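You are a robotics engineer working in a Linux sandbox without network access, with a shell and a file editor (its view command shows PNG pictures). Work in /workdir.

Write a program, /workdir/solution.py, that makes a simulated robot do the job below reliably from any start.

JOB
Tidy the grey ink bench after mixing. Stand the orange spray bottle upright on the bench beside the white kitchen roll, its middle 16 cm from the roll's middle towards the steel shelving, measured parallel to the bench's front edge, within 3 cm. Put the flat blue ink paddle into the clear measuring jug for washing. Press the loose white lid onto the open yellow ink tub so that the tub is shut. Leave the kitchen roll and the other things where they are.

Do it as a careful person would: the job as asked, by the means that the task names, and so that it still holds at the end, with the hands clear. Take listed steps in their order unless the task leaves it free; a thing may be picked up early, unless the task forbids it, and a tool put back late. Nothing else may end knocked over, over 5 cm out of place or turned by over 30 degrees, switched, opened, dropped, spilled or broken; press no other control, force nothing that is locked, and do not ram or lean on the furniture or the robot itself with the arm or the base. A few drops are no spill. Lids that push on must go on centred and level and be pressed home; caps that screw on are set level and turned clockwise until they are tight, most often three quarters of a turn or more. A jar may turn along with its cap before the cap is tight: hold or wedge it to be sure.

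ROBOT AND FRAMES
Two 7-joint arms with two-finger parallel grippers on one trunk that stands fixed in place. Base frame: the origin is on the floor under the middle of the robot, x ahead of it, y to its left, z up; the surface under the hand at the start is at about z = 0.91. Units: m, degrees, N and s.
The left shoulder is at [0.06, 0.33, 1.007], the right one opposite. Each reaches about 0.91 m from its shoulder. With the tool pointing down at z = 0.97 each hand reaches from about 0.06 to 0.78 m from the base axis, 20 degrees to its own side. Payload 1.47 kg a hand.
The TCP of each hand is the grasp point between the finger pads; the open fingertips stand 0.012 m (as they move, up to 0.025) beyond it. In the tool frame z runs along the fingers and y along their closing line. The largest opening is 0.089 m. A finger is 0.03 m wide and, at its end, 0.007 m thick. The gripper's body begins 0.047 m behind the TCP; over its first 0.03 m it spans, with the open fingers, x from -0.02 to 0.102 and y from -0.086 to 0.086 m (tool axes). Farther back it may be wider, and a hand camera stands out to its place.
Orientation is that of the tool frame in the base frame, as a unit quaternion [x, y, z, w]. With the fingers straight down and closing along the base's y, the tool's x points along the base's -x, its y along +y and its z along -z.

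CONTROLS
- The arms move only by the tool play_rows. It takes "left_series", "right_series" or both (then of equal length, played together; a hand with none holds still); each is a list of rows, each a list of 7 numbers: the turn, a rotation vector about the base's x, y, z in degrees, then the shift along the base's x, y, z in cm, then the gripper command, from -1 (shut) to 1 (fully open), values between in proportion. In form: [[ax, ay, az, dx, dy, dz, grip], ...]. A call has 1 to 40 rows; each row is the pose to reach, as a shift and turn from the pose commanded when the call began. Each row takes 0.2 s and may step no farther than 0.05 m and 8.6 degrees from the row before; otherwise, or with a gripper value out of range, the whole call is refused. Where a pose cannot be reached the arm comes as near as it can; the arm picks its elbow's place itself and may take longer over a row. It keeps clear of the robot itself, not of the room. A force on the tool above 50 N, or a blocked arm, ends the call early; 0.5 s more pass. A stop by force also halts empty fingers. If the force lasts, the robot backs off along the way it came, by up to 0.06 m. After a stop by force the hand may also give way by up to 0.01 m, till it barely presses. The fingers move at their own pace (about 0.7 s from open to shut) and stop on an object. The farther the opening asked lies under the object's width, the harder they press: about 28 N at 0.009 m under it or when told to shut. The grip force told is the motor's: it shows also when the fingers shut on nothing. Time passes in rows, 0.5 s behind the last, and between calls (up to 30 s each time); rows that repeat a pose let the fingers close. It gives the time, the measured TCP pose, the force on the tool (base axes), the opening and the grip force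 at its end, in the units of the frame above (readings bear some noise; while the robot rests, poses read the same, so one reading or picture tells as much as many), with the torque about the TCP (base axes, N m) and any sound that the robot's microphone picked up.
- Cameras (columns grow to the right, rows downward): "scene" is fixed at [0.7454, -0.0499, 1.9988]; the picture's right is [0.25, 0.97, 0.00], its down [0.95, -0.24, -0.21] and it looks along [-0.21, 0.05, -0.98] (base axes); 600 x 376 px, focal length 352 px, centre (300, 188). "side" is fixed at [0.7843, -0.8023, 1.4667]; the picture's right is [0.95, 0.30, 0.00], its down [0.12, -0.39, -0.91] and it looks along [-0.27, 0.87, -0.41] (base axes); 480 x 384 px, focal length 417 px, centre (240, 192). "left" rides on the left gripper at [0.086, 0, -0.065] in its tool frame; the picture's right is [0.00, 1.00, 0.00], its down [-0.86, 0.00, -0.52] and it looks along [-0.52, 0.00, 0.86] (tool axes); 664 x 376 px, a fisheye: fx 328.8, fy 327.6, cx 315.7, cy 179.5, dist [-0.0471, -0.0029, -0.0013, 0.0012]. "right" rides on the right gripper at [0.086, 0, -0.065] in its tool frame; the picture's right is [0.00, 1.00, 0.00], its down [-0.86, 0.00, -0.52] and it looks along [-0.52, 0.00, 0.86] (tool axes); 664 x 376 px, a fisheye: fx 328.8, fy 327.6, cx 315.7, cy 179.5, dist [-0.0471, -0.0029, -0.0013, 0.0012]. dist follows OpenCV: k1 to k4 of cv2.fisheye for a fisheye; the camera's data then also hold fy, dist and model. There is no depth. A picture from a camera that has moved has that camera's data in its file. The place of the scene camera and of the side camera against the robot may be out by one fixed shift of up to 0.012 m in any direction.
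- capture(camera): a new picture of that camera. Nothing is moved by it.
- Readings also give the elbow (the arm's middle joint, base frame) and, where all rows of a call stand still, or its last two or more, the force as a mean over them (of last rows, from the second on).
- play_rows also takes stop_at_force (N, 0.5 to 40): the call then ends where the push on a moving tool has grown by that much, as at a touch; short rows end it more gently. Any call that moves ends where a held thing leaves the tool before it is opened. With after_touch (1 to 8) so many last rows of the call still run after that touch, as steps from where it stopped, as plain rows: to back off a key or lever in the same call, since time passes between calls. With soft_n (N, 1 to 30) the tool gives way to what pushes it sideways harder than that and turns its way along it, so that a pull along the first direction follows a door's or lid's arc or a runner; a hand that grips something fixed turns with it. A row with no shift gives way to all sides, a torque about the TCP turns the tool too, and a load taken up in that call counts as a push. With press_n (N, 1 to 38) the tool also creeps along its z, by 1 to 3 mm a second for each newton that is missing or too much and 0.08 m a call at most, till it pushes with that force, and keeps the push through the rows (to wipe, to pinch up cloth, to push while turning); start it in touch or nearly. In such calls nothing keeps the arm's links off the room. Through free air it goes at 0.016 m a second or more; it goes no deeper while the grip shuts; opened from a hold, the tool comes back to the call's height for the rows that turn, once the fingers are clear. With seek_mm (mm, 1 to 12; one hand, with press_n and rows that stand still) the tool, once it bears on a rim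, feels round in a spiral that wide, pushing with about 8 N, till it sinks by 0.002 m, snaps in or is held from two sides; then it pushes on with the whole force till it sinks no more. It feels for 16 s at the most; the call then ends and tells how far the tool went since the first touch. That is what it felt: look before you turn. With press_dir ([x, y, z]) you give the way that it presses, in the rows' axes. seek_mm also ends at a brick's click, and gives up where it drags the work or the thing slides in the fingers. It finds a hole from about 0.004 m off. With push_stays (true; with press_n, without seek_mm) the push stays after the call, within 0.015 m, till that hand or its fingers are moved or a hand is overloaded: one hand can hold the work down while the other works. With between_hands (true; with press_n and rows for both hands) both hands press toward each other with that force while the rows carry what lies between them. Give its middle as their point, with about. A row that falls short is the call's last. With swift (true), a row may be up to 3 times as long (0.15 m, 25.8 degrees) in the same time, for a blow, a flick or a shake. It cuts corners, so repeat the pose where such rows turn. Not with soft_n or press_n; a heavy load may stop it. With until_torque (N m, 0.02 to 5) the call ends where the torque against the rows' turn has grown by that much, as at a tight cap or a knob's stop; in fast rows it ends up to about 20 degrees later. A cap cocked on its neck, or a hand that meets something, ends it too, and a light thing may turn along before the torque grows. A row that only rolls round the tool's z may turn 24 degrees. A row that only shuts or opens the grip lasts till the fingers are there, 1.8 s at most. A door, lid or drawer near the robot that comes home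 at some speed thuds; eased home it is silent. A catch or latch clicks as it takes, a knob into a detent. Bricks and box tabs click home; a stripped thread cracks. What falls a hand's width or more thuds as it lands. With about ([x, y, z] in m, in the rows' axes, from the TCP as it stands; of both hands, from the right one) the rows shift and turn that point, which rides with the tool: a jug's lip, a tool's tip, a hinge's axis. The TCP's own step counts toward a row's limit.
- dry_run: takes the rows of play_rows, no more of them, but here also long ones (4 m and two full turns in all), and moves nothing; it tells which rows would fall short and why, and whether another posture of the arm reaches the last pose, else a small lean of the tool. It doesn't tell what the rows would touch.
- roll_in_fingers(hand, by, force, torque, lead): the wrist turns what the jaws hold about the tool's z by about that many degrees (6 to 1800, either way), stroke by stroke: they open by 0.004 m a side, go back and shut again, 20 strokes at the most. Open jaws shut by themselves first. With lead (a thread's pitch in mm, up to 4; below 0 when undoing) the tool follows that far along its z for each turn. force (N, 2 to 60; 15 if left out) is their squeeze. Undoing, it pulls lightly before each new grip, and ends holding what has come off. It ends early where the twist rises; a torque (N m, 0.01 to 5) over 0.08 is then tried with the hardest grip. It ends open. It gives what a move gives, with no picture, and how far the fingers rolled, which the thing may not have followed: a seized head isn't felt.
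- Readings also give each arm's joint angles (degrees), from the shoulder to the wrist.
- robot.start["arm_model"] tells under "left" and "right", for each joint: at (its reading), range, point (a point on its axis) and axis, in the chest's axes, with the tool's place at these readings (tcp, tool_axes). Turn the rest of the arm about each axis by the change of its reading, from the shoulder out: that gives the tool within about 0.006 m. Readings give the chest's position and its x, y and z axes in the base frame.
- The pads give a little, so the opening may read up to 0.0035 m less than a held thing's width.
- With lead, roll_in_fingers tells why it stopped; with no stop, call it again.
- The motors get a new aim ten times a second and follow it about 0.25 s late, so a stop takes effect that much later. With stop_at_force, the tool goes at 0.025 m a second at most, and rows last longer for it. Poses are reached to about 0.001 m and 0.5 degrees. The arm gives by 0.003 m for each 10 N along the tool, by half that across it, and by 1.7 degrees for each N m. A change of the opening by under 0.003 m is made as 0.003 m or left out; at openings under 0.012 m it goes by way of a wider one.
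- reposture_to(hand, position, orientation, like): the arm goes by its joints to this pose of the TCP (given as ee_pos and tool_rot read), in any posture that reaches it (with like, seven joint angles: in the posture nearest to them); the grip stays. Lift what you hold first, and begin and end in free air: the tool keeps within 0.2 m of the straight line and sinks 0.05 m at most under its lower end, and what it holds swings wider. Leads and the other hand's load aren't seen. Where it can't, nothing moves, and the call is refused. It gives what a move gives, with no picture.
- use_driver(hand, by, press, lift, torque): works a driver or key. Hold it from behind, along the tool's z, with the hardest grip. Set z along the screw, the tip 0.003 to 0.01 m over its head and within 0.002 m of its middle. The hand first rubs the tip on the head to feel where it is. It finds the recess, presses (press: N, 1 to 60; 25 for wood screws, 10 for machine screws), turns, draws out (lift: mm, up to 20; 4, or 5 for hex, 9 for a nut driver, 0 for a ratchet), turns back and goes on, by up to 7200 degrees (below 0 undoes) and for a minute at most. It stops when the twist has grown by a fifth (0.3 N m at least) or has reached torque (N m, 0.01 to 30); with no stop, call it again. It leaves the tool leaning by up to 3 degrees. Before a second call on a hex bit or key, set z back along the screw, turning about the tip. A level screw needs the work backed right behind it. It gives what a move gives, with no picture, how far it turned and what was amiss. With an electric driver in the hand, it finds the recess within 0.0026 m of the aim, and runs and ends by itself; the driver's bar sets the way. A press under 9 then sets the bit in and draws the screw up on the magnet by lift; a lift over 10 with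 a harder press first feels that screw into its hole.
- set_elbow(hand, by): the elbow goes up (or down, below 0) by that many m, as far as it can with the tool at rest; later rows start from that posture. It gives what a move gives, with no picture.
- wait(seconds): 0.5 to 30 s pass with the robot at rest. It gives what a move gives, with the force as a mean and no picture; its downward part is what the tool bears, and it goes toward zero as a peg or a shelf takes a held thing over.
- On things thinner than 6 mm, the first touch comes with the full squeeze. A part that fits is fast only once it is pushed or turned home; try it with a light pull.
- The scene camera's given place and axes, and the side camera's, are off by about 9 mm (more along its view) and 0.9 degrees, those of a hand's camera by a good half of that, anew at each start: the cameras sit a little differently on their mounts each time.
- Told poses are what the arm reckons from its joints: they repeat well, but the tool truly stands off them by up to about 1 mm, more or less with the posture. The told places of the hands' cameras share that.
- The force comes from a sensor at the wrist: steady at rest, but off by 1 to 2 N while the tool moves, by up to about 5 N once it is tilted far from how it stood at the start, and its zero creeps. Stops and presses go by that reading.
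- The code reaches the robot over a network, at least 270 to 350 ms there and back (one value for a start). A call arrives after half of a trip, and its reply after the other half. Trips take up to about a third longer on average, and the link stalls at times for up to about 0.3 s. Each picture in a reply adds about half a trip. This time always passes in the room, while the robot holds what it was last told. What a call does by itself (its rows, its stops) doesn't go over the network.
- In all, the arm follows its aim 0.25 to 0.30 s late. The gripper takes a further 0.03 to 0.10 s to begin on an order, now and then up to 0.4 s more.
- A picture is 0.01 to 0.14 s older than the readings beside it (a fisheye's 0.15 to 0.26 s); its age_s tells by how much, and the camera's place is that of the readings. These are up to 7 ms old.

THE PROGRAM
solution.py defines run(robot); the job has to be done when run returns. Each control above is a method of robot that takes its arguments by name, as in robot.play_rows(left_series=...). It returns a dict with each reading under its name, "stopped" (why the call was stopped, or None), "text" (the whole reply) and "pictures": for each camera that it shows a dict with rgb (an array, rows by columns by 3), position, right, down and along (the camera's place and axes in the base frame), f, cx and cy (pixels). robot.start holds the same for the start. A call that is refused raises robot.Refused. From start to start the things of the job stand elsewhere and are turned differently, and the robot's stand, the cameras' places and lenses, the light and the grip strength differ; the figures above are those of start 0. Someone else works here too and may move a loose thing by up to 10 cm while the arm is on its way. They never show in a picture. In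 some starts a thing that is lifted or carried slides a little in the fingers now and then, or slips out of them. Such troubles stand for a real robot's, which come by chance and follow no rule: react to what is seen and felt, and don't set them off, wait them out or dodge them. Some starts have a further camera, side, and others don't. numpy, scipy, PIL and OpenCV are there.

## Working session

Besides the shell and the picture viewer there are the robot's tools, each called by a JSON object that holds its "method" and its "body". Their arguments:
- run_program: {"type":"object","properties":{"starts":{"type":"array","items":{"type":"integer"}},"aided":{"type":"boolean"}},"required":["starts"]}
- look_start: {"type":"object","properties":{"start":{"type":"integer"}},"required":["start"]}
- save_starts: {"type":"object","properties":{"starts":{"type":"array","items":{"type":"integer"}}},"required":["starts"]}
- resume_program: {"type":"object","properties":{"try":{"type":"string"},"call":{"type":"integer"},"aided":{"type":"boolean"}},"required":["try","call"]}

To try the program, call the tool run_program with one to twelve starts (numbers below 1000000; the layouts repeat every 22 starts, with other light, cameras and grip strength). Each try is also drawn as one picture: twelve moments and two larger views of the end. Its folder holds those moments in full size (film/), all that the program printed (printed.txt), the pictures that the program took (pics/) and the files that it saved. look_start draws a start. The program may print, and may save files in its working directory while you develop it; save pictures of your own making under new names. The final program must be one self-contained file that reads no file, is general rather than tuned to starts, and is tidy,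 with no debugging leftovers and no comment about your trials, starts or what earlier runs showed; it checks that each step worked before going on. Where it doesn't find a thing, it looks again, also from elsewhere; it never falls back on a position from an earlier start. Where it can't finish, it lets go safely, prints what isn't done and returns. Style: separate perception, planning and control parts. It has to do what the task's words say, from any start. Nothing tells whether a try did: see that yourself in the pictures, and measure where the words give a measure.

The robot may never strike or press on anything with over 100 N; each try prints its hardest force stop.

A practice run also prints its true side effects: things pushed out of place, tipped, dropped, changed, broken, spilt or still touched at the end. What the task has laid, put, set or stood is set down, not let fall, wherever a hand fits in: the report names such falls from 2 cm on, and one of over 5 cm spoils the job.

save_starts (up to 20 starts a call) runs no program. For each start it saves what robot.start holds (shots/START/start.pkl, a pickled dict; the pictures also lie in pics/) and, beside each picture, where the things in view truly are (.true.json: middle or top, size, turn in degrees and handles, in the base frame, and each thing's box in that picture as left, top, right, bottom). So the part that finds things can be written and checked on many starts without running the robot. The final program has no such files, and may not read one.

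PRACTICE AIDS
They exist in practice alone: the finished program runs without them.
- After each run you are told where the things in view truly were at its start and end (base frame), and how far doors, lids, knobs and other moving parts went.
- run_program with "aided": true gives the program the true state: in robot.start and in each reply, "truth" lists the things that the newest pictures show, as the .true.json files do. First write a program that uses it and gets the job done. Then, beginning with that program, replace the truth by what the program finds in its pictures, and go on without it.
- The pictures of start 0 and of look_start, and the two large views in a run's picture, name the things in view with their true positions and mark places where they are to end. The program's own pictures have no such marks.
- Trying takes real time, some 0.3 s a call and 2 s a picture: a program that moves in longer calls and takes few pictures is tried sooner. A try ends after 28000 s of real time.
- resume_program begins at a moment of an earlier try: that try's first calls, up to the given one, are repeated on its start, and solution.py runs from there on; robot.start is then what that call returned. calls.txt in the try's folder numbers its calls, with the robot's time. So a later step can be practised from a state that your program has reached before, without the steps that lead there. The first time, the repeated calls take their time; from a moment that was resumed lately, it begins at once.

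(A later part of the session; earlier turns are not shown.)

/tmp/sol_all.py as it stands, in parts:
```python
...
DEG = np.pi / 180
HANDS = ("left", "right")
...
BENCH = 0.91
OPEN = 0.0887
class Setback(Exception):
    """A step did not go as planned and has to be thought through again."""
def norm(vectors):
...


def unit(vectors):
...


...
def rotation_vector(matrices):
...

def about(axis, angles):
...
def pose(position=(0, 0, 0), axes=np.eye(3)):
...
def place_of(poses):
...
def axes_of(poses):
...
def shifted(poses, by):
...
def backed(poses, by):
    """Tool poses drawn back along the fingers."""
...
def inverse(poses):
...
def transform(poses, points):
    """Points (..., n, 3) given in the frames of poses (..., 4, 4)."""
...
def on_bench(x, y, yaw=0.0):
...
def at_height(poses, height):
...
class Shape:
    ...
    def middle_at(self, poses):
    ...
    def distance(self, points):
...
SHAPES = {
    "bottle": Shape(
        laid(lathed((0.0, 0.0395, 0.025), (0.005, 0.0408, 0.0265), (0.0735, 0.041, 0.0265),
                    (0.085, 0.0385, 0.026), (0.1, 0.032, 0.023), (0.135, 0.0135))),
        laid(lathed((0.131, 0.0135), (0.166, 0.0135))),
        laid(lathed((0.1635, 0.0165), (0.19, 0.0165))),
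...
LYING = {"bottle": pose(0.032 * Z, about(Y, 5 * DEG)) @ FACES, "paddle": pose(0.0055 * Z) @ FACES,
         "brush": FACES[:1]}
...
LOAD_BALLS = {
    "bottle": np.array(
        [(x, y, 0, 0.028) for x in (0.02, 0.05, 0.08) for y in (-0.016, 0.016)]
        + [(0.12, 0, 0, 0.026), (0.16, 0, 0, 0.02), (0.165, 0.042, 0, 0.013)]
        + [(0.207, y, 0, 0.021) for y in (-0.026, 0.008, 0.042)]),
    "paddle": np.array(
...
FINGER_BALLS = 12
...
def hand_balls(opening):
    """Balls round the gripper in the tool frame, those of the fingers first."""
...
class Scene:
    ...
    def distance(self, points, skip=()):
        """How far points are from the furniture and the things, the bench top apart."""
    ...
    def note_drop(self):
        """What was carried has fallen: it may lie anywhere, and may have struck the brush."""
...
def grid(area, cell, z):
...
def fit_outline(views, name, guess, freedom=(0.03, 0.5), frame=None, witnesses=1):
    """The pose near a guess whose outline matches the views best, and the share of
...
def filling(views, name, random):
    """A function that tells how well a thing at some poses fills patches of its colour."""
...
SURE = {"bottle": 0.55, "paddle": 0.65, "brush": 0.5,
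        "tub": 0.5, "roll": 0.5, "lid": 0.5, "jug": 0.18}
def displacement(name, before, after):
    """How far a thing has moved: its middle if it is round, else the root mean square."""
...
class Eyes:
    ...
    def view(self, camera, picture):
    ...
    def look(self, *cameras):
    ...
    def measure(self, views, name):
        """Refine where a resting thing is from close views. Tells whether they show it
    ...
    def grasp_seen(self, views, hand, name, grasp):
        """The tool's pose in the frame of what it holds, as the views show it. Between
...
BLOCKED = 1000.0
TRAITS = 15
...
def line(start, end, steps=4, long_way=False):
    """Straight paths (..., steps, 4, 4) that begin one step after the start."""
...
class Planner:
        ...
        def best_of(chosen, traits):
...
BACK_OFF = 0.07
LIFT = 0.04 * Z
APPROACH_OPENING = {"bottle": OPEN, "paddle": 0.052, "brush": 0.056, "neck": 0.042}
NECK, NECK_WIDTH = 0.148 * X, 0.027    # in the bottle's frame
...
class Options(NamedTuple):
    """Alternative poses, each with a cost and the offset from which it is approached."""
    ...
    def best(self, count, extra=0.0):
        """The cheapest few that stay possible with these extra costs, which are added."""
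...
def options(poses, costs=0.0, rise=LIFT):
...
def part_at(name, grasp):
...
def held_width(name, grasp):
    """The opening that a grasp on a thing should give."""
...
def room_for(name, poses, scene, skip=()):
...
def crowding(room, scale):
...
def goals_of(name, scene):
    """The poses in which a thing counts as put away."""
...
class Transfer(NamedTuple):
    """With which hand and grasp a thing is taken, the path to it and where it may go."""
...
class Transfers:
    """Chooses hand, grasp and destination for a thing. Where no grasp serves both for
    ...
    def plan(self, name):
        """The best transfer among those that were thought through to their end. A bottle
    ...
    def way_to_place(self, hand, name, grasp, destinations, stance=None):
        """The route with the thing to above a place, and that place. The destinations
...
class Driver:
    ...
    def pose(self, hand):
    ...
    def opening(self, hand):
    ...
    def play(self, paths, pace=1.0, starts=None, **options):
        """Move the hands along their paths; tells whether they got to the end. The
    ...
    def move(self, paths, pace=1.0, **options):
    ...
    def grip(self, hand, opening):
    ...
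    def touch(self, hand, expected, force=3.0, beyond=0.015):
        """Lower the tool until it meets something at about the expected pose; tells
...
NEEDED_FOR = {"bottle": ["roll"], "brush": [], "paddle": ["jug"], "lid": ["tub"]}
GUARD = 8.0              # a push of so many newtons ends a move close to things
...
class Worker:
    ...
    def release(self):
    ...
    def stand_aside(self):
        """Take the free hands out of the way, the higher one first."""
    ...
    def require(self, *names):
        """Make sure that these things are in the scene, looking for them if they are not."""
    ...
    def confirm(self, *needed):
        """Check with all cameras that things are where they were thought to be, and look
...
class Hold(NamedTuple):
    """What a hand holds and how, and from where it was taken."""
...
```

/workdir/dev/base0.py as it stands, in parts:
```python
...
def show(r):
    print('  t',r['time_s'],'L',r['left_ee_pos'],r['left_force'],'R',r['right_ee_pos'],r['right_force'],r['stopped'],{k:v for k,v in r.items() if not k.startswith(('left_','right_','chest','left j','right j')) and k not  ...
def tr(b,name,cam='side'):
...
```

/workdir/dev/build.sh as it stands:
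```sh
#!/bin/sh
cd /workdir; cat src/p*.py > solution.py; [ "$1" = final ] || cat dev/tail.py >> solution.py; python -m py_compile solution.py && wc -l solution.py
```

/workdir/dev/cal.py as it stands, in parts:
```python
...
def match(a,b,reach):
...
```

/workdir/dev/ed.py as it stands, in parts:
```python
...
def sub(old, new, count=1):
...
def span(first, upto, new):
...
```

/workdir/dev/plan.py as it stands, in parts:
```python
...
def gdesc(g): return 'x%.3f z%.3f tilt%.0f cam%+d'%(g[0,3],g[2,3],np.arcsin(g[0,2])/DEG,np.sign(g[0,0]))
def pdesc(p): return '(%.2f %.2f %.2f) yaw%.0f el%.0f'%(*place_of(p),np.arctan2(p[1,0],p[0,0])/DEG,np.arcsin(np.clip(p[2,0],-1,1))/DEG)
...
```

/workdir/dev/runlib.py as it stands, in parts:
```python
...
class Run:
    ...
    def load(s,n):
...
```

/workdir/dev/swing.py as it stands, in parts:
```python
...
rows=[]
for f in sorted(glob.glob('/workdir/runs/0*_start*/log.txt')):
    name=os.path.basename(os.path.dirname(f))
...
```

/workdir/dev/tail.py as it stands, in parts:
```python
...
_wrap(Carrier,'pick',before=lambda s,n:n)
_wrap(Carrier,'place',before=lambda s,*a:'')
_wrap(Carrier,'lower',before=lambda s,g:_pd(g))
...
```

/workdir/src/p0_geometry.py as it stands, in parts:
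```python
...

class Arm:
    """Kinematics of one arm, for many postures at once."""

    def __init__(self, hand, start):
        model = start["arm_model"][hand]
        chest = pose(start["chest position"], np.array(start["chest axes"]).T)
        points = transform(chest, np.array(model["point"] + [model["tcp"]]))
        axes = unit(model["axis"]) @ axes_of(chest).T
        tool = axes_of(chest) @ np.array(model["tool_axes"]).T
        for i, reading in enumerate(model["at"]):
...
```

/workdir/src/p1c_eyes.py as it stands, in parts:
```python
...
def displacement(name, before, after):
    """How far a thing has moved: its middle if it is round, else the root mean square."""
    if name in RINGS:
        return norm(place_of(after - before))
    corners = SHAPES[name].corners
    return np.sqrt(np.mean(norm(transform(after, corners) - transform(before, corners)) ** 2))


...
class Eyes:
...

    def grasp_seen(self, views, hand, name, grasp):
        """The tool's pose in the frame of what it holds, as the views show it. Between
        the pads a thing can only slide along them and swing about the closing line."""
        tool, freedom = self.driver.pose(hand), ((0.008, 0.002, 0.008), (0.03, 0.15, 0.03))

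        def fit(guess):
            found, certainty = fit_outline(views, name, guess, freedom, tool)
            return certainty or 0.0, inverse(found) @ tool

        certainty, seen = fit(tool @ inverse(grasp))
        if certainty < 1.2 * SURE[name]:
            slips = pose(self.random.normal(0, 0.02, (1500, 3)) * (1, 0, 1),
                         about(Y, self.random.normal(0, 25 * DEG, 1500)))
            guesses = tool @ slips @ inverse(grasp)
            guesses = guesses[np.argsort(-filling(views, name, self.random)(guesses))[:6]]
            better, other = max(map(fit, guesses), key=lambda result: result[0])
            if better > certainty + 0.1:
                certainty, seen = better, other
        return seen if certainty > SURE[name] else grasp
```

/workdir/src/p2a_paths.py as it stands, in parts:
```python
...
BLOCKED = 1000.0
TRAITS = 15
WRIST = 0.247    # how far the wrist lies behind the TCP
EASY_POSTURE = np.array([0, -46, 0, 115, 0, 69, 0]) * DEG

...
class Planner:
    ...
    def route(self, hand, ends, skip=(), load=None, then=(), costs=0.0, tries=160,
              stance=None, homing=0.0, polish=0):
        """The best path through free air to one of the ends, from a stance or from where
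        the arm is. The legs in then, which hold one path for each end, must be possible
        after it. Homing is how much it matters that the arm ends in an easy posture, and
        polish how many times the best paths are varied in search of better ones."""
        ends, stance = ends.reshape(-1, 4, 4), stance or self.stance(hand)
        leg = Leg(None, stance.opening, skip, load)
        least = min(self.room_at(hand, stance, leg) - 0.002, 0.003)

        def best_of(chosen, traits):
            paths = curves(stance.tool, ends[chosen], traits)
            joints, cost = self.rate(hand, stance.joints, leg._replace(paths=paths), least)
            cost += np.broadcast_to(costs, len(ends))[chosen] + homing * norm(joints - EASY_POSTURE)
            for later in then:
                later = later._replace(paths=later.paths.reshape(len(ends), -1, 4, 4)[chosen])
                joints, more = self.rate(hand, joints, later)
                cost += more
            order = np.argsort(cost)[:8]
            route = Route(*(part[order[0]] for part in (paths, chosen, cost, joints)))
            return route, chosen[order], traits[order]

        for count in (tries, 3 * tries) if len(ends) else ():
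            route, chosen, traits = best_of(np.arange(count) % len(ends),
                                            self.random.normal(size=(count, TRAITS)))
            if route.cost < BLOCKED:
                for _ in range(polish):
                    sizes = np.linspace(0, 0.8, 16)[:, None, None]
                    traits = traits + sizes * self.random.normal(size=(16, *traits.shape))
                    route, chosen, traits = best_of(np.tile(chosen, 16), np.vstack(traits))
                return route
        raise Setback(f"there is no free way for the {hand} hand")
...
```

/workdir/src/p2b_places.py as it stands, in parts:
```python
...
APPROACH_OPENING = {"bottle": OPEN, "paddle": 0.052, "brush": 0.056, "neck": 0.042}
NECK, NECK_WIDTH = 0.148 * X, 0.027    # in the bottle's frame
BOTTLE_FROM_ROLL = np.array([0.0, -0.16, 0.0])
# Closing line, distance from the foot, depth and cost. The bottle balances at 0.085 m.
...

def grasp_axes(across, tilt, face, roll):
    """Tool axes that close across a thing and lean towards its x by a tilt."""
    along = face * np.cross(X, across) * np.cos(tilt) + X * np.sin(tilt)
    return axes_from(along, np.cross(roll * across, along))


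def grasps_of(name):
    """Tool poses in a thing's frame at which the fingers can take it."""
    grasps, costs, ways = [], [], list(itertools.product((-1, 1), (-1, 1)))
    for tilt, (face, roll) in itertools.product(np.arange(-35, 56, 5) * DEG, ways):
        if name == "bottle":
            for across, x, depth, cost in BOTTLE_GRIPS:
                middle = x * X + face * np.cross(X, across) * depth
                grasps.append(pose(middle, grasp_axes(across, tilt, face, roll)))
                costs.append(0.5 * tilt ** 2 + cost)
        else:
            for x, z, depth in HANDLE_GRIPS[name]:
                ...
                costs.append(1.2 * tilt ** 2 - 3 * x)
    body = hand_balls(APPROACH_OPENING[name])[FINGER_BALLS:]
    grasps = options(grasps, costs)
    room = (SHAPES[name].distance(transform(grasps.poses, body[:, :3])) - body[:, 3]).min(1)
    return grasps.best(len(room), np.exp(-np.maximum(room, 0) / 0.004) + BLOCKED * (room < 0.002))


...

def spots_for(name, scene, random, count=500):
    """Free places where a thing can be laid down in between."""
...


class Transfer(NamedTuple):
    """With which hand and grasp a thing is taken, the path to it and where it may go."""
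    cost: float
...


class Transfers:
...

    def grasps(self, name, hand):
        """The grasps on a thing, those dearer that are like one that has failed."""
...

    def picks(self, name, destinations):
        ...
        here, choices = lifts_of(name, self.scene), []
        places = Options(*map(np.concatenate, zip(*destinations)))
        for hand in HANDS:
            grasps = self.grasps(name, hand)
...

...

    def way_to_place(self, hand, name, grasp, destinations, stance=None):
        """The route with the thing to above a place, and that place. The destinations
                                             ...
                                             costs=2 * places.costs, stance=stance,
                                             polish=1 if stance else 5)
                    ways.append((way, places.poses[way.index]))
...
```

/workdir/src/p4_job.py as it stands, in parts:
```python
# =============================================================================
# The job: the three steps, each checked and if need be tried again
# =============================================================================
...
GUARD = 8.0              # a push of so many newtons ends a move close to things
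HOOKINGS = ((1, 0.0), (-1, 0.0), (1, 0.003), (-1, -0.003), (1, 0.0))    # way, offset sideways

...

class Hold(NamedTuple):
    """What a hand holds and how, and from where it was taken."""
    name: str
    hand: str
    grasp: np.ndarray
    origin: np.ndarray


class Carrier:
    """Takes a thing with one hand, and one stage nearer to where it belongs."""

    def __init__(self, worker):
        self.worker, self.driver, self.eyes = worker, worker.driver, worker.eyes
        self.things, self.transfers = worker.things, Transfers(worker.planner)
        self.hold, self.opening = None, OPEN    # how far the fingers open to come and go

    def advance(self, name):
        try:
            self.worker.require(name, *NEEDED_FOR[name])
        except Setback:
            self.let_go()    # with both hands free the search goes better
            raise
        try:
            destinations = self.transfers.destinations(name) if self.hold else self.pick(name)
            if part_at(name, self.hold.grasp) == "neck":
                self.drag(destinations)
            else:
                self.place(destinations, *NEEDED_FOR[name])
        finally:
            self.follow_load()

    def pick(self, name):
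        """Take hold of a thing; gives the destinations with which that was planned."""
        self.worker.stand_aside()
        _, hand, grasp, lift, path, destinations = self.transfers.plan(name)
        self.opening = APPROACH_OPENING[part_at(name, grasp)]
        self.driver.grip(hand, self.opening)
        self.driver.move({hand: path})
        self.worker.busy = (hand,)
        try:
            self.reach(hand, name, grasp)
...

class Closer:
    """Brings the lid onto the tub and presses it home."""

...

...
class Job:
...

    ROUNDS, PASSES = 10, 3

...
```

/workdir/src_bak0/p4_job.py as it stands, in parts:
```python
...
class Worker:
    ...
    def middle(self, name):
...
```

View /workdir/dev/a.png

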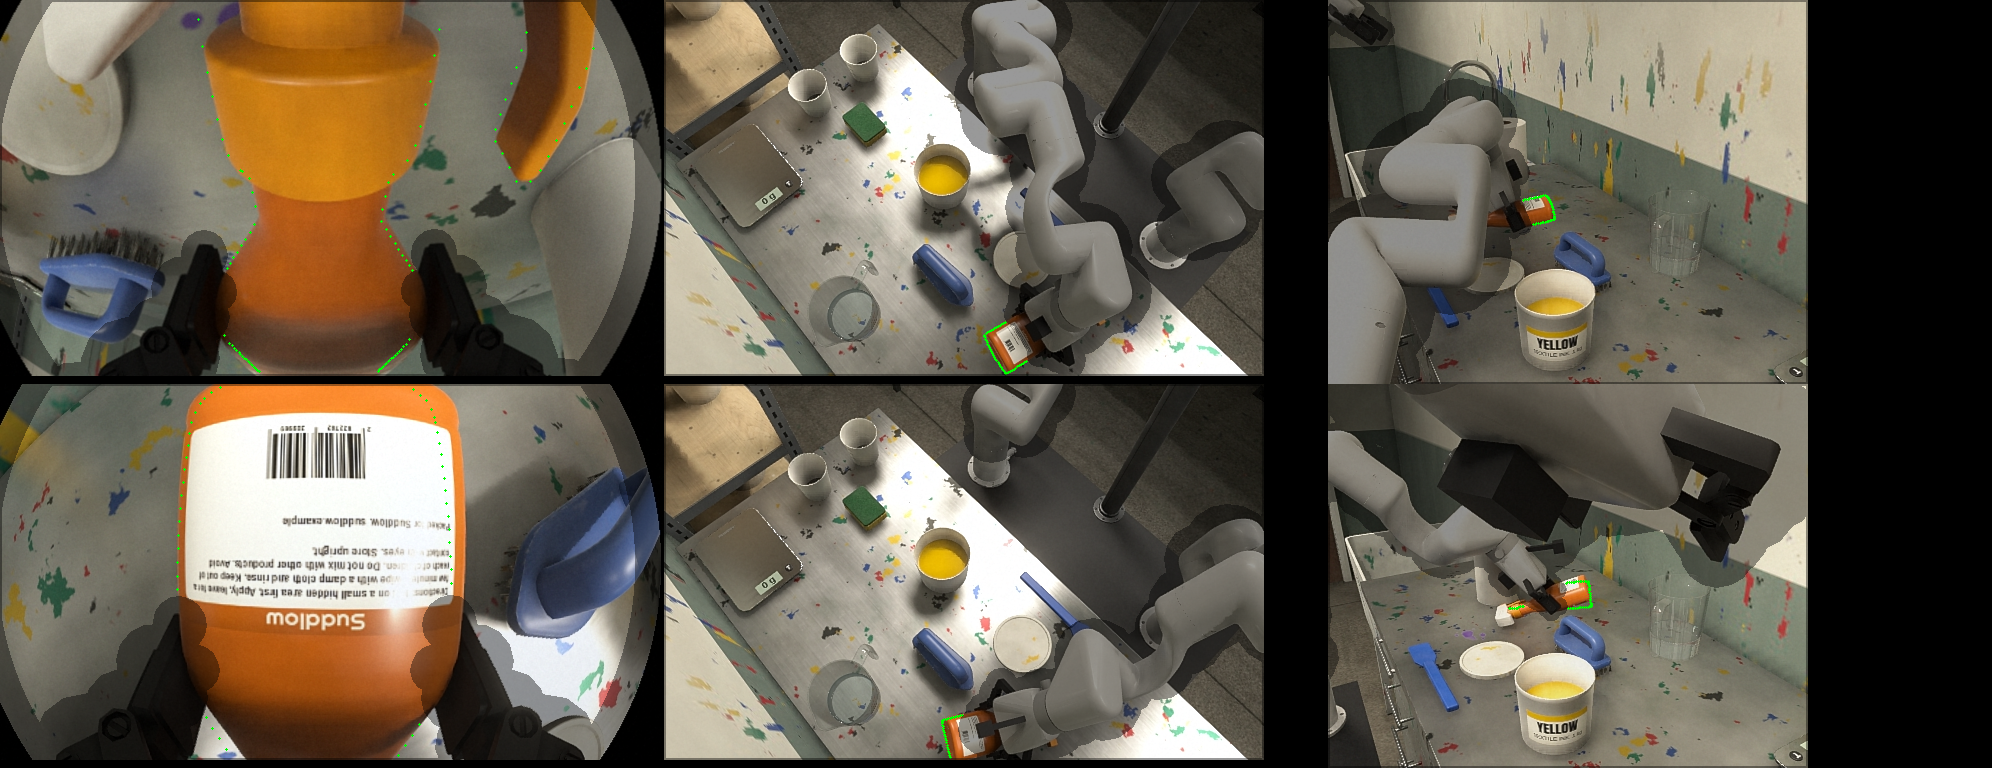

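```bash
cd /workdir && rm -rf src_bak5 && cp -r src src_bak5 && cd dev && cat > e1.py <<'E'
from ed import *
span('    def grasp_seen(', None, '''    def grasp_seen(self, views, hand, name, grasp):
        """The tool's pose in the frame of what it holds, as the views show it. Between
        the pads a thing can only slide along them and swing about the closing line."""
        tool, freedom = self.driver.pose(hand), ((0.008, 0.002, 0.008), (0.03, 0.15, 0.03))

        def fit(guess):
            found, certainty = fit_outline(views, name, guess, freedom, tool)
            seen = inverse(found) @ tool
            fits = room_in_hand(name, seen, self.driver.opening(hand)) > -0.005
            return fits * (certainty or 0.0), seen

        certainty, seen = fit(tool @ inverse(grasp))
        guesses = tool @ pose(axes=about(Y, np.array([-24, -12, 12, 24]) * DEG)) @ inverse(grasp)
        if certainty < 1.2 * SURE[name]:
            slips = pose(self.random.normal(0, 0.02, (1500, 3)) * (1, 0, 1),
                         about(Y, self.random.normal(0, 25 * DEG, 1500)))
            slipped = tool @ slips @ inverse(grasp)
            order = np.argsort(-filling(views, name, self.random)(slipped))
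            guesses = np.concatenate([guesses, slipped[order[:6]]])
        better, other = max(map(fit, guesses), key=lambda result: result[0])
        if better > certainty + 0.1:
            certainty, seen = better, other
        return seen if certainty > SURE[name] else grasp
''')
sub('''class Arm:
    """Kinematics''','''def room_in_hand(name, grasps, opening):
    """How far a thing stays from the gripper's body and camera in these grasps."""
    body = hand_balls(opening)[FINGER_BALLS:]
    return (SHAPES[name].distance(transform(grasps, body[:, :3])) - body[:, 3]).min(-1)


class Arm:
    """Kinematics''')
sub('''    body = hand_balls(APPROACH_OPENING[name])[FINGER_BALLS:]
    grasps = options(grasps, costs)
    room = (SHAPES[name].distance(transform(grasps.poses, body[:, :3])) - body[:, 3]).min(1)
''','''    grasps = options(grasps, costs)
    room = room_in_hand(name, grasps.poses, APPROACH_OPENING[name])
''')
E
python e1.py && sh build.sh && cat > t14.py <<'E'
from far2 import *
import re
for name in sys.argv[1:]:
    try: r=Run(name)
    except Exception as e: print(name,'unreadable'); continue
    for l in open(r.f+'/log.txt'):
        m=re.match(r' *(\d+) +\S+ +grasp_seen -> (\w+) .* was \((.*?)\) tilt(\S+) cam(\S+) .*true tilt (\d+)',l)
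        if not m: continue
        n=int(m[1]); th=m[2]; last=r.load(n)
        if last['n']!=n or th not in last['things']: continue
        vs=[v for v in r.V if n-4<v['n']<=n and all(norm(np.subtract(v['reply'][k],last['reply'][k]))<0.001 for k in('left_ee_pos','right_ee_pos'))]
        if len(vs)<2: continue
        W0=last['things'][th]
        hand=min(HANDS,key=lambda h:norm(place_of(r.d.pose(h))-SHAPES[th].middle_at(W0)))
        views=[r.view(v) for v in vs]; tool=r.d.pose(hand); g=inverse(W0)@tool
        t=time.time(); g1=r.eyes.grasp_seen(views,hand,th,g); t=time.time()-t
        W1=tool@inverse(g1); ax=0 if th=='bottle' else 2
        tilt=lambda W:np.arccos(W[2,ax])/DEG
        tr=last['truth'][th]; err=norm(SHAPES[th].middle_at(W1)-tr[0])*1e3; et=abs(tilt(W1)-tr[2])
        if th=='paddle': et=min(et,abs(180-tilt(W1)-tr[2]))
        flag=err>5 or et>4
        print('%s %s %d %s true %d prior %.0f seen %.0f err %.1f age %d room %.0f shift %.0f [%.1fs]'%('BAD' if flag else 'ok',name,n,th,tr[2],tilt(W0),tilt(W1),err,n-tr[3],room_in_hand(th,g1,r.d.opening(hand))*1e3,norm(place_of(g1-g))*1e3,t))
E
python t14.py $(cd ../runs; ls -d 029_* 03[0-3]_* 022_start16) > t14.out 2>&1; grep -c ^ok t14.out; grep -v ^ok t14.out; echo; awk '/^ok/ && $(NF-3)<0' t14.out | head -20
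```

```text
2494 solution.py
227
BAD 029_start21 94 bottle true 95 prior 95 seen 97 err 5.3 age 0 room 12 shift 2 [0.3s]
BAD 029_start44 74 bottle true 1 prior 0 seen 1 err 5.2 age 0 room 11 shift 3 [0.4s]
BAD 029_start46 114 paddle true 0 prior 0 seen 4 err 5.9 age 0 room 36 shift 6 [0.3s]
BAD 029_start49 76 bottle true 4 prior 0 seen 3 err 5.0 age 0 room 13 shift 1 [0.4s]
BAD 029_start49 82 bottle true 1 prior 0 seen 0 err 5.8 age 0 room 13 shift 1 [0.3s]
030_start44 unreadable
BAD 031_start43 70 bottle true 95 prior 95 seen 99 err 5.8 age 0 room 14 shift 2 [0.3s]
  tilt=lambda W:np.arccos(W[2,ax])/DEG

BAD 031_start51 110 paddle true 0 prior 0 seen 6 err 7.3 age 0 room 40 shift 13 [0.3s]
BAD 031_start52 76 bottle true 2 prior 0 seen 1 err 5.2 age 0 room 11 shift 3 [0.5s]
BAD 031_start52 82 bottle true 1 prior 0 seen 0 err 5.1 age 0 room 11 shift 1 [0.3s]
BAD 031_start53 161 paddle true 0 prior 0 seen 6 err 0.9 age 0 room 27 shift 4 [0.3s]
BAD 031_start55 45 bottle true 94 prior 95 seen 100 err 3.3 age 0 room 1 shift 6 [0.4s]
032_start50 unreadable
BAD 033_start66 73 bottle true 95 prior 95 seen 98 err 6.0 age 0 room 14 shift 1 [0.3s]
BAD 033_start66 78 bottle true 3 prior 0 seen 3 err 6.8 age 0 room 9 shift 4 [0.5s]
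BAD 033_start66 84 bottle true 1 prior 0 seen 0 err 6.7 age 0 room 8 shift 0 [0.3s]
BAD 033_start70 61 bottle true 110 prior 111 seen 111 err 6.2 age 0 room 22 shift 0 [0.3s]
BAD 033_start70 65 bottle true 95 prior 95 seen 95 err 5.3 age 0 room 49 shift 42 [0.9s]
BAD 033_start70 143 bottle true 43 prior 0 seen 44 err 5.6 age 0 room 19 shift 16 [0.7s]
BAD 033_start72 73 bottle true 91 prior 95 seen 97 err 3.5 age 0 room 45 shift 38 [0.3s]
BAD 033_start72 145 bottle true 95 prior 95 seen 98 err 5.3 age 0 room 15 shift 2 [0.3s]
```

```bash
cd /workdir/dev && cat > e2.py <<'E'
from ed import *
sub('''    corners = SHAPES[name].corners
    return np.sqrt(np.mean(norm(transform(after, corners) - transform(before, corners)) ** 2))
''','''    corners = SHAPES[name].corners
    return np.sqrt(np.mean(norm(transform(after, corners) - transform(before, corners)) ** 2, -1))
''')
sub('''NECK, NECK_WIDTH = 0.148 * X, 0.027    # in the bottle's frame
''','''NECK, NECK_WIDTH = 0.148 * X, 0.032    # in the bottle's frame; the pads may meet its collar
''')
sub('''def grasp_axes(''','''def joined(groups):
    return Options(*map(np.concatenate, zip(*groups)))


def grasp_axes(''')
sub('''        places = Options(*map(np.concatenate, zip(*destinations)))
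''','''        places = joined(destinations)
''')
span('def spots_for(', 'class Transfer(', '''def free_spots(name, scene, places, headings, random):
    """The poses in which a thing can lie free at some of the places, headed those ways."""
    poses = (on_bench(*places.T[:2], headings) @ pose(-SHAPES[name].middle[0] * X)
             @ random.choice(LYING[name], len(places)))
    inset = scene.inset(transform(poses, LOAD_BALLS[name][:, :3])).min(1) - 0.03
    room = np.minimum(room_for(name, poses, scene), inset)
    free = np.flatnonzero(room > 0.01)[:500]
    return options(poses[free], crowding(room[free], 0.015))


def spots_for(name, scene, random, count=30000):
    """Places all over the bench where a thing can be laid down in between."""
    places = grid(((scene.front, 0.74), (-0.32, 0.5)), 0.008, BENCH).reshape(-1, 3)
    places = random.choice(places[scene.distance(places + 0.005 * Z, (name,)) > 0.03], count)
    spots = free_spots(name, scene, places, random.uniform(-np.pi, np.pi, count), random)
    here = scene.things[name]
    detour = norm(SHAPES[name].middle_at(spots.poses) - place_of(here))
    crossing = np.mean(room_for(name, line(here, spots.poses, 8), scene) < 0, axis=1)
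    return spots._replace(costs=spots.costs + 2 * detour + 3 * crossing)


def refuges_for(name, scene, origin, random, count=3000):
    """The places that a poorly held thing gets to with the least moving and turning."""
    here = scene.things[name]
    places = random.normal(SHAPES[name].middle_at(here), 0.08, (count, 3))
    headings = random.normal(np.arctan2(here[1, 0], here[0, 0]), 0.3, count)
    refuges = joined([options(origin), goals_of(name, scene),
                      free_spots(name, scene, places, headings, random)])
    return refuges.best(100, 60 * displacement(name, here, refuges.poses))


''')
span('class Hold(NamedTuple):','class Closer:','''class Hold(NamedTuple):
    """What a hand holds, and the tool's pose in the frame of that thing."""
    name: str
    hand: str
    grasp: np.ndarray


class Carrier:
    """Takes a thing with one hand, and one stage nearer to where it belongs."""

    def __init__(self, worker):
        self.worker, self.driver, self.eyes = worker, worker.driver, worker.eyes
        self.things, self.transfers = worker.things, Transfers(worker.planner)
        self.hold, self.opening = None, OPEN    # how far the fingers open to come and go
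        self.origin = self.first_grasp = None   # how the thing lay and was held when taken
        self.regrips = 0

    def advance(self, name):
        try:
            self.worker.require(name, *NEEDED_FOR[name])
        except Setback:
            self.let_go()    # with both hands free the search goes better
            raise
        try:
            destinations = None if self.hold else self.pick(name)
            if part_at(name, self.first_grasp) == "neck":
                self.drag(destinations)
                return
            self.regard()
            if self.is_loose():
                self.place([refuges_for(name, self.worker.scene, self.origin, self.eyes.random)])
                self.regrips += 1
            else:
                self.place(destinations or self.transfers.destinations(name), *NEEDED_FOR[name])
        finally:
            self.follow_load()

    def pick(self, name):
        """Take hold of a thing; gives the destinations with which that was planned."""
        self.worker.stand_aside()
        _, hand, grasp, lift, path, destinations = self.transfers.plan(name)
        self.opening = APPROACH_OPENING[part_at(name, grasp)]
        self.driver.grip(hand, self.opening)
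        self.driver.move({hand: path})
        self.worker.busy = (hand,)
        try:
            self.reach(hand, name, grasp)
        except Setback:
            self.transfers.failures.append((name, hand, grasp))
            self.withdraw(hand)
            raise
        tool, self.origin = self.driver.pose(hand), self.things[name]
        self.first_grasp = inverse(self.origin) @ tool
        self.hold, self.worker.scene.carried = Hold(name, hand, self.first_grasp), name
        self.driver.play({hand: shifted(tool, lift)}, 0.2)
        return destinations

    def drag(self, end):
        _, hand, grasp = self.hold
        with suppress(Setback):
            self.driver.move({hand: shifted(end @ grasp, 0.002 * Z)}, 0.12,
                             stop_at_force=1.5 * GUARD)
        self.follow_load()
        self.withdraw(hand)

    def reach(self, hand, name, grasp):
        """Close in on a thing, correcting by what the hand's camera shows, and grip it."""
        self.eyes.measure(self.worker.confirm(name), name)
        for distance in (BACK_OFF / 2, 0.0):
            self.driver.move({hand: backed(self.things[name] @ grasp, distance)}, 0.15,
                             stop_at_force=GUARD)
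            if self.eyes.measure(self.eyes.look(hand), name) is False:
                raise Setback(f"the {name} is no longer before the fingers")
        self.driver.grip(hand, 0.0)
        if abs(self.driver.opening(hand) - held_width(name, grasp)) > 0.008:
            raise Setback(f"the fingers did not close on the {name} as they should")

    def withdraw(self, hand):
        self.driver.grip(hand, self.opening)
        self.hold = None
        self.worker.release()
        clear = backed(self.driver.pose(hand), BACK_OFF)
        self.driver.play({hand: clear}, 0.15, stop_at_force=GUARD)

    def follow_load(self):
        """Move what is held along in the scene, or strike it out if it has slipped away."""
        if self.hold:
            name, hand, grasp = self.hold
            tool = self.driver.pose(hand)
            self.things[name] = tool @ inverse(grasp)
            if self.driver.opening(hand) < 0.006:
                self.worker.scene.note_drop()
                self.hold = None
                self.worker.release()
                inward = unit(self.driver.arms[hand].shoulder - place_of(tool))
                self.driver.play({hand: shifted(tool, 0.07 * Z + 0.02 * inward)}, 0.25,
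                                 stop_at_force=GUARD)
                raise Setback(f"the {name} has slipped out of the fingers")

    def regard(self, views=None):
        """Update how the thing sits in the fingers; gives the thing's pose."""
        self.follow_load()
        name, hand, grasp = self.hold
        views = views or self.eyes.look(hand, *self.eyes.fixed)
        self.hold = self.hold._replace(grasp=self.eyes.grasp_seen(views, hand, name, grasp))
        self.follow_load()
        return self.things[name]

    def is_loose(self):
        """Whether the thing has slid so far that it had better be taken anew."""
        slide = norm(place_of(self.hold.grasp - self.first_grasp))
        return slide > SLIDE_ALLOWED[self.hold.name] and self.regrips < REGRIPS

    def check_grasp(self, planned):
        name, _, grasp = self.hold
        if displacement(name, inverse(planned), inverse(grasp)) > 0.02:
            raise Setback(f"the {name} has shifted in the fingers")

    def place(self, destinations, *needed):
        """Carry the thing to a destination, watching it on the way, and set it down."""
        name, hand, planned = self.hold
        way, goal = self.transfers.way_to_place(hand, name, planned, destinations)
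        *stages, last = np.array_split(way.path, 1 if self.is_loose() else 3)
        for stage in stages:
            self.driver.move({hand: stage}, 0.6)
            self.regard()
            self.check_grasp(planned)
            if self.is_loose():
                raise Setback(f"the {name} has slid in the fingers")
        self.driver.move({hand: last}, 0.6)
        self.follow_load()
        self.regard(self.worker.confirm(*needed))
        self.check_grasp(planned)
        self.lower(goal)
        self.withdraw(hand)

    def lower(self, goal):
        """Set the thing down from above, and take it up again unless it rests as planned."""
        name, hand, grasp = self.hold
        tool = goal @ grasp
        above = shifted(tool, (self.driver.pose(hand) - tool)[2, 3] * Z)
        self.driver.move({hand: above}, 0.3)
        if name == "bottle":
            touched = self.driver.touch(hand, tool)
            rests = touched and displacement(name, goal, self.regard()) < 0.012
        else:
            self.driver.touch(hand, tool, beyond=0.004)
            self.follow_load()
            rests = displacement(name, goal, self.things[name]) < 0.015
        if not rests:
            self.driver.move({hand: above}, 0.25)
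            raise Setback(f"the {name} did not come to rest as planned")

    def let_go(self):
        """Put what is still held back where it came from, or else down where it is."""
        if self.hold:
            with suppress(Setback):
                self.regard()
                self.place([options(self.origin)])
        if self.hold:
            hand = self.hold.hand
            self.driver.touch(hand, at_height(self.driver.pose(hand), 0.02))
            self.follow_load()
            self.withdraw(hand)


''')
sub('''HOOKINGS = (''','''SLIDE_ALLOWED = {"bottle": 0.011, "paddle": 0.02, "brush": 0.02}
REGRIPS = 5              # how often things that have slid farther are set down and taken anew
HOOKINGS = (''')
sub('ROUNDS, PASSES = 10, 3','ROUNDS, PASSES = 15, 3')
sub('# The job: the three steps, each checked','# The job: its steps, each checked')
E
python e2.py && sh build.sh && python unused.py; awk 'length>100' ../src/p*.py; cat t10.py; cat far2.py | head -30
```

```text
2539 solution.py
once: []
undefined: set()
from far2 import *
from plan import fake,gdesc,pdesc
import re
runs={}
for f in sorted(glob.glob('/workdir/runs/0[2-9]*_start*/dev.pkl')+glob.glob('/workdir/runs/01[45]*_start*/dev.pkl')):
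    d=os.path.dirname(f); k=int(d.split('start')[1])%22
    m=[l for l in open(d+'/log.txt') if re.match(r' *\d+ +[\d.]+ +pick bottle',l)]
    if m and 'find -> bottle' in open(d+'/log.txt').read()[:400]: runs[k]=(os.path.basename(d),int(m[0].split()[0]))
def profile(sc,name,poses):
    b=LOAD_BALLS[name]; c=transform(poses,b[:,:3]); below=c*(1,1,0)+(BENCH+.03)*Z
    return (sc.distance(below,(name,))-b[:,3]).min(-1),(c[...,2]-b[:,3]).min(-1)-BENCH
if __name__=='__main__':
  part=int(sys.argv[1]); ks=[int(a) for a in sys.argv[2:]] or sorted(runs)
  for k in ks[part::2]:
    name,n=runs[k]; r=Run(name); r.load(n); r.sc.things=dict([v for v in r.V if v['n']>n][0]['things']); sc,d,pl=r.sc,r.d,r.pl
    for h in HANDS: fake(d,h,pl.route(h,aside_pose(h),homing=1).path)
    tr=Transfers(pl); t=time.time(); W=sc.things['bottle']
    try:
        P=tr.plan('bottle'); h,g=P.hand,P.grasp
        if part_at('bottle',g)=='neck': print(k,name,'drag'); continue
        fake(d,h,P.path); T=W@g; lift=P.lift
        fake(d,h,line(d.pose(h),T)); fake(d,h,line(T,shifted(T,lift)))
        w,Q=tr.way_to_place(h,'bottle',g,P.destinations)
    except Setback as e: print(k,name,e); continue
    room,hh=profile(sc,'bottle',np.concatenate([W[None],shifted(W,lift)[None],w.path@inverse(g)]))
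    print(k,name,pdesc(W),h,'c%.1f w%.1f'%(P.cost,w.cost),gdesc(g),'lift',(lift*1e3).round().astype(int),'->',pdesc(Q),'t%.0f'%(time.time()-t))
    print('    room',' '.join('%3.0f'%(x*1e3) for x in room)); print('    high',' '.join('%3.0f'%(x*1e3) for x in hh),flush=True)
from runlib import *
def lying(x,y,heading,face=1):
    W=on_bench(0,0,heading*DEG)@LYING['bottle'][face]; m=SHAPES['bottle'].middle_at(W)
    return shifted(W,(np.array([x,y,0])-m)*(1,1,0))
def scene19():
    r=Run('027_start14'); r.load(22); t=r.sc.things
    t['bottle']=lying(.82,.28,-160); t['brush']=on_bench(.56,.09,128*DEG); t['jug']=on_bench(.812,.035,-96*DEG)
    t['paddle']=on_bench(.47,.40,58*DEG)@LYING['paddle'][0]; t['tub']=on_bench(.39,-.01); t['lid']=on_bench(.42,.20); t['roll']=on_bench(.62,.50)
    return r
if __name__=='__main__':
  r14=Run('027_start14'); r14.load(22)
  for r in (r14,scene19()):
   name='bottle'; T=Transfers(r.pl); W=r.sc.things[name]; print(place_of(W),W[:3,0])
   for hand in HANDS:
    for roll in (-1,1):
     for lean in (0,-10,10,-18,18,-25,25):
      out=[]
      for tilt in np.arange(-40,51,10):
        g=pose(.085*X)@pose(axes=about(X,lean*DEG))@pose(-0.003*Z*(lean!=0),grasp_axes(Y,tilt*DEG,1,roll)); tool=W@g
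        assert tool[2,2]<0
        wr=norm(place_of(backed(tool,.247))-r.d.arms[hand].shoulder)
        if wr>.74: continue
        j=r.pl.postures(hand,tool[None]); o='%d:%.2f'%(tilt,wr)
        for leg in T.legs(name,tool[None],np.array([LIFT]))[1:]:
            q,miss=r.d.arms[hand].follow(j,leg.paths); c,rad=r.pl.body(hand,q,leg); gap=r.pl.gaps(c,rad,leg,None)
            o+='/%s%.0f,%.0f'%('!' if miss.max()>.002 else '',q[0,:,3].min()/DEG,gap.min()*1e3)
        out.append(o)
      if out: print(' ',hand,roll,lean,' '.join(out))
```

```bash
cd /workdir/dev && cat > e3.py <<'E'
from ed import *
span('def refuges_for(','class Transfer(','')
sub('''    def grasps(self, name, hand):''','''    def refuges(self, name, origin, count=3000):
        """The destinations that a poorly held thing gets to with the least moving."""
        here, random = self.scene.things[name], self.planner.random
        places = random.normal(SHAPES[name].middle_at(here), 0.08, (count, 3))
        headings = random.normal(np.arctan2(here[1, 0], here[0, 0]), 0.3, count)
        refuges = joined([options(origin), goals_of(name, self.scene),
                          free_spots(name, self.scene, places, headings, random)])
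        return (refuges.best(100, 60 * displacement(name, here, refuges.poses)),)

    def grasps(self, name, hand):''')
sub('self.place([refuges_for(name, self.worker.scene, self.origin, self.eyes.random)])','self.place(self.transfers.refuges(name, self.origin))')
E
python e3.py && sh build.sh && cat > t16.py <<'E'
from far2 import *
from plan import pdesc,gdesc
for name,n,n0 in (('033_start76',115,110),('033_start70',34,29),('033_start70',45,29),('033_start70',143,122),('033_start72',73,68),('033_start63',79,69),('033_start70',235,224),('031_start55',34,29),('031_start43',116,106)):
    r=Run(name); last=r.load(n); th='paddle' if n in(235,116) else 'bottle'
    origin=[v for v in r.V if v['n']<=n0][-1]['things'][th]
    vs=[v for v in r.V if n-4<v['n']<=n and all(norm(np.subtract(v['reply'][k],last['reply'][k]))<0.001 for k in('left_ee_pos','right_ee_pos'))]
    W0=last['things'][th]; hand=min(HANDS,key=lambda h:norm(place_of(r.d.pose(h))-SHAPES[th].middle_at(W0)))
    views=[r.view(v) for v in vs]; tool=r.d.pose(hand); g=r.eyes.grasp_seen(views,hand,th,inverse(W0)@tool); r.sc.things[th]=W=tool@inverse(g); r.sc.carried=th
    T=Transfers(r.pl); t=time.time(); D=T.refuges(th,origin); t1=time.time()-t
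    try: w,Q=T.way_to_place(hand,th,g,D)
    except Setback as e: print(name,n,e); continue
    P=np.concatenate([tool[None],w.path]); L=norm(np.diff(place_of(P),axis=0)).sum(); A=norm(rotation_vector(axes_of(inverse(P[:-1])@P[1:]))).sum()/DEG
    print(name,n,gdesc(g),'\n  here',pdesc(W),'origin',pdesc(origin),'->',pdesc(Q),'c%.1f len %.3f turn %.0f top %.3f t %.1f %.1f'%(w.cost,L,A,place_of(P)[:,2].max()-tool[2,3],t1,time.time()-t))
E
python t16.py
```

```text
2538 solution.py
033_start76 115 x0.084 z-0.028 tilt-15 cam+1 
  here (0.46 0.51 0.95) yaw-84 el-5 origin (0.46 0.51 0.94) yaw-85 el-5 -> (0.46 0.51 0.94) yaw-85 el-5 c3.8 len 0.205 turn 60 top 0.076 t 0.0 2.0
033_start70 34 x0.083 z-0.011 tilt-8 cam-1 
  here (0.64 0.08 0.99) yaw-18 el19 origin (0.64 0.06 0.94) yaw-6 el32 -> (0.60 0.24 0.94) yaw-62 el-5 c37.3 len 0.297 turn 69 top 0.008 t 0.0 1.6
033_start70 45 x0.083 z-0.011 tilt-8 cam-1 
  here (0.73 0.14 0.98) yaw154 el-5 origin (0.64 0.06 0.94) yaw-6 el32 -> (0.73 0.13 0.94) yaw155 el-5 c7.2 len 0.047 turn 7 top 0.005 t 0.0 2.4
033_start70 143 there is nowhere to put the bottle as it is held
033_start72 73 x0.081 z-0.035 tilt7 cam-1 
  here (0.37 0.49 0.95) yaw-51 el-7 origin (0.37 0.49 0.94) yaw-52 el-5 -> (0.37 0.49 0.94) yaw-52 el-5 c3.6 len 0.317 turn 117 top 0.091 t 0.0 3.5
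033_start63 79 x0.096 z-0.002 tilt-33 cam-1 
  here (0.65 0.25 0.95) yaw73 el90 origin (0.58 -0.08 0.94) yaw-56 el-5 -> (0.65 0.25 0.91) yaw0 el90 c7.4 len 0.057 turn 20 top 0.009 t 0.1 2.4
033_start70 235 there is nowhere to put the paddle as it is held
031_start55 34 x0.084 z0.001 tilt27 cam+1 
  here (0.69 0.08 0.99) yaw2 el-7 origin (0.70 0.08 0.94) yaw2 el-5 -> (0.70 0.08 0.94) yaw2 el-5 c13.7 len 0.274 turn 38 top 0.044 t 0.0 2.1
031_start43 116 x-0.112 z0.022 tilt26 cam+1 
  here (0.49 -0.13 1.18) yaw150 el-74 origin (0.31 0.30 0.92) yaw89 el0 -> (0.48 -0.12 1.03) yaw165 el-63 c29.9 len 0.262 turn 48 top 0.037 t 0.1 2.6
```

```bash
cd /workdir/dev && cat > e4.py <<'E'
from ed import *
span('    def refuges(','    def grasps(self, name, hand):','''    def refuges(self, name, origin, count=3000):
        """Destinations for a poorly held thing, rated by how far it has to move and turn."""
        here, random = self.scene.things[name], self.planner.random
        places = random.normal(SHAPES[name].middle_at(here), 0.08, (count, 3))
        headings = np.arctan2(here[1, 0], here[0, 0]) + 0.3 * random.standard_cauchy(count)
        spots = joined([options(origin), free_spots(name, self.scene, places, headings, random)])
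        heights = np.clip(here[2, 3] - spots.poses[:, 2, 3], 0.01, LIFT[2])
        refuges = joined([spots._replace(rises=np.outer(heights, Z)), goals_of(name, self.scene)])
        return (refuges.best(count, 60 * displacement(name, here, refuges.poses)),)

''')
sub('''    def way_to_place(self, hand, name, grasp, destinations, stance=None):''','''    def way_to_place(self, hand, name, grasp, destinations, stance=None, direct=False):''')
sub('''                                             polish=1 if stance else 5)''','''                                             polish=1 if stance else 5, direct=direct)''')
sub('''              stance=None, homing=0.0, polish=0):''','''              stance=None, homing=0.0, polish=0, direct=False):''')
sub('''        polish how many times the best paths are varied in search of better ones."""''','''        polish how many times the best paths are varied in search of better ones. If direct,
        any straight path is better than a curved one."""''')
sub('''        for count in (tries, 3 * tries) if len(ends) else ():
''','''        if direct:
            route = best_of(np.arange(len(ends)), np.tile(STRAIGHT, (len(ends), 1)))[0]
            if route.cost < BLOCKED:
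                return route
        for count in (tries, 3 * tries) if len(ends) else ():
''')
sub('''TRAITS = 15
''','''TRAITS = 15
STRAIGHT = -9.0 * np.eye(TRAITS)[9]    # the traits of a path without any arch
''')
sub('''            if self.is_loose():
                self.place(self.transfers.refuges(name, self.origin))
                self.regrips += 1
''','''            if self.is_loose():
                self.regrips += 1
                self.place(self.transfers.refuges(name, self.origin))
''')
sub('''        way, goal = self.transfers.way_to_place(hand, name, planned, destinations)
        *stages, last = np.array_split(way.path, 1 if self.is_loose() else 3)
''','''        urgent = self.is_loose()
        way, goal = self.transfers.way_to_place(hand, name, planned, destinations, direct=urgent)
        *stages, last = np.array_split(way.path, 1 if urgent else 3)
''')
sub('REGRIPS = 5 ','REGRIPS = 7 ')
E
python e4.py && sh build.sh && sed -i 's/T.way_to_place(hand,th,g,D)/T.way_to_place(hand,th,g,D,direct=True)/' t16.py && python t16.py
```

```text
2546 solution.py
033_start76 115 x0.084 z-0.028 tilt-15 cam+1 
  here (0.46 0.51 0.95) yaw-84 el-5 origin (0.46 0.51 0.94) yaw-85 el-5 -> (0.46 0.51 0.94) yaw-85 el-5 c13.2 len 0.002 turn 6 top 0.001 t 0.0 0.2
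033_start70 34 x0.083 z-0.011 tilt-8 cam-1 
  here (0.64 0.08 0.99) yaw-18 el19 origin (0.64 0.06 0.94) yaw-6 el32 -> (0.59 0.24 0.94) yaw-55 el-5 c36.6 len 0.275 turn 57 top 0.010 t 0.1 2.2
033_start70 45 x0.083 z-0.011 tilt-8 cam-1 
  here (0.73 0.14 0.98) yaw154 el-5 origin (0.64 0.06 0.94) yaw-6 el32 -> (0.74 0.16 0.94) yaw166 el-5 c7.2 len 0.012 turn 12 top 0.000 t 0.0 0.2
033_start70 143 x0.075 z-0.011 tilt15 cam-1 
  here (0.50 0.21 0.98) yaw50 el46 origin (0.65 0.15 0.94) yaw152 el-5 -> (0.48 0.19 0.94) yaw29 el-5 c23.6 len 0.065 turn 56 top 0.000 t 0.1 0.3
033_start72 73 x0.081 z-0.035 tilt7 cam-1 
  here (0.37 0.49 0.95) yaw-51 el-7 origin (0.37 0.49 0.94) yaw-52 el-5 -> (0.37 0.49 0.94) yaw-52 el-5 c13.0 len 0.006 turn 5 top 0.004 t 0.0 0.2
033_start63 79 x0.096 z-0.002 tilt-33 cam-1 
  here (0.65 0.25 0.95) yaw73 el90 origin (0.58 -0.08 0.94) yaw-56 el-5 -> (0.65 0.25 0.91) yaw0 el90 c7.4 len 0.010 turn 12 top 0.009 t 0.1 0.1
033_start70 235 x-0.094 z0.025 tilt16 cam-1 
  here (0.78 0.01 1.18) yaw-138 el-78 origin (0.28 0.13 0.92) yaw90 el0 -> (0.28 0.13 0.92) yaw90 el0 c82.9 len 0.648 turn 165 top 0.029 t 0.1 1.9
031_start55 34 x0.084 z0.001 tilt27 cam+1 
  here (0.69 0.08 0.99) yaw2 el-7 origin (0.70 0.08 0.94) yaw2 el-5 -> (0.70 0.08 0.94) yaw2 el-5 c16.2 len 0.012 turn 2 top 0.000 t 0.0 0.1
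031_start43 116 x-0.112 z0.022 tilt26 cam+1 
  here (0.49 -0.13 1.18) yaw150 el-74 origin (0.31 0.30 0.92) yaw89 el0 -> (0.47 -0.13 1.03) yaw150 el-63 c36.2 len 0.006 turn 11 top 0.005 t 0.0 0.1
```

```bash
cd /workdir && sed -i "s/_wrap(Carrier,'place',before=lambda s,\*a:'')/_wrap(Carrier,'place',before=lambda s,*a:'LOOSE' if s.is_loose() else '')/" dev/tail.py && sh dev/build.sh && python dev/unused.py; awk 'length>100' src/p*.py
```

```text
2546 solution.py
once: []
undefined: set()
```

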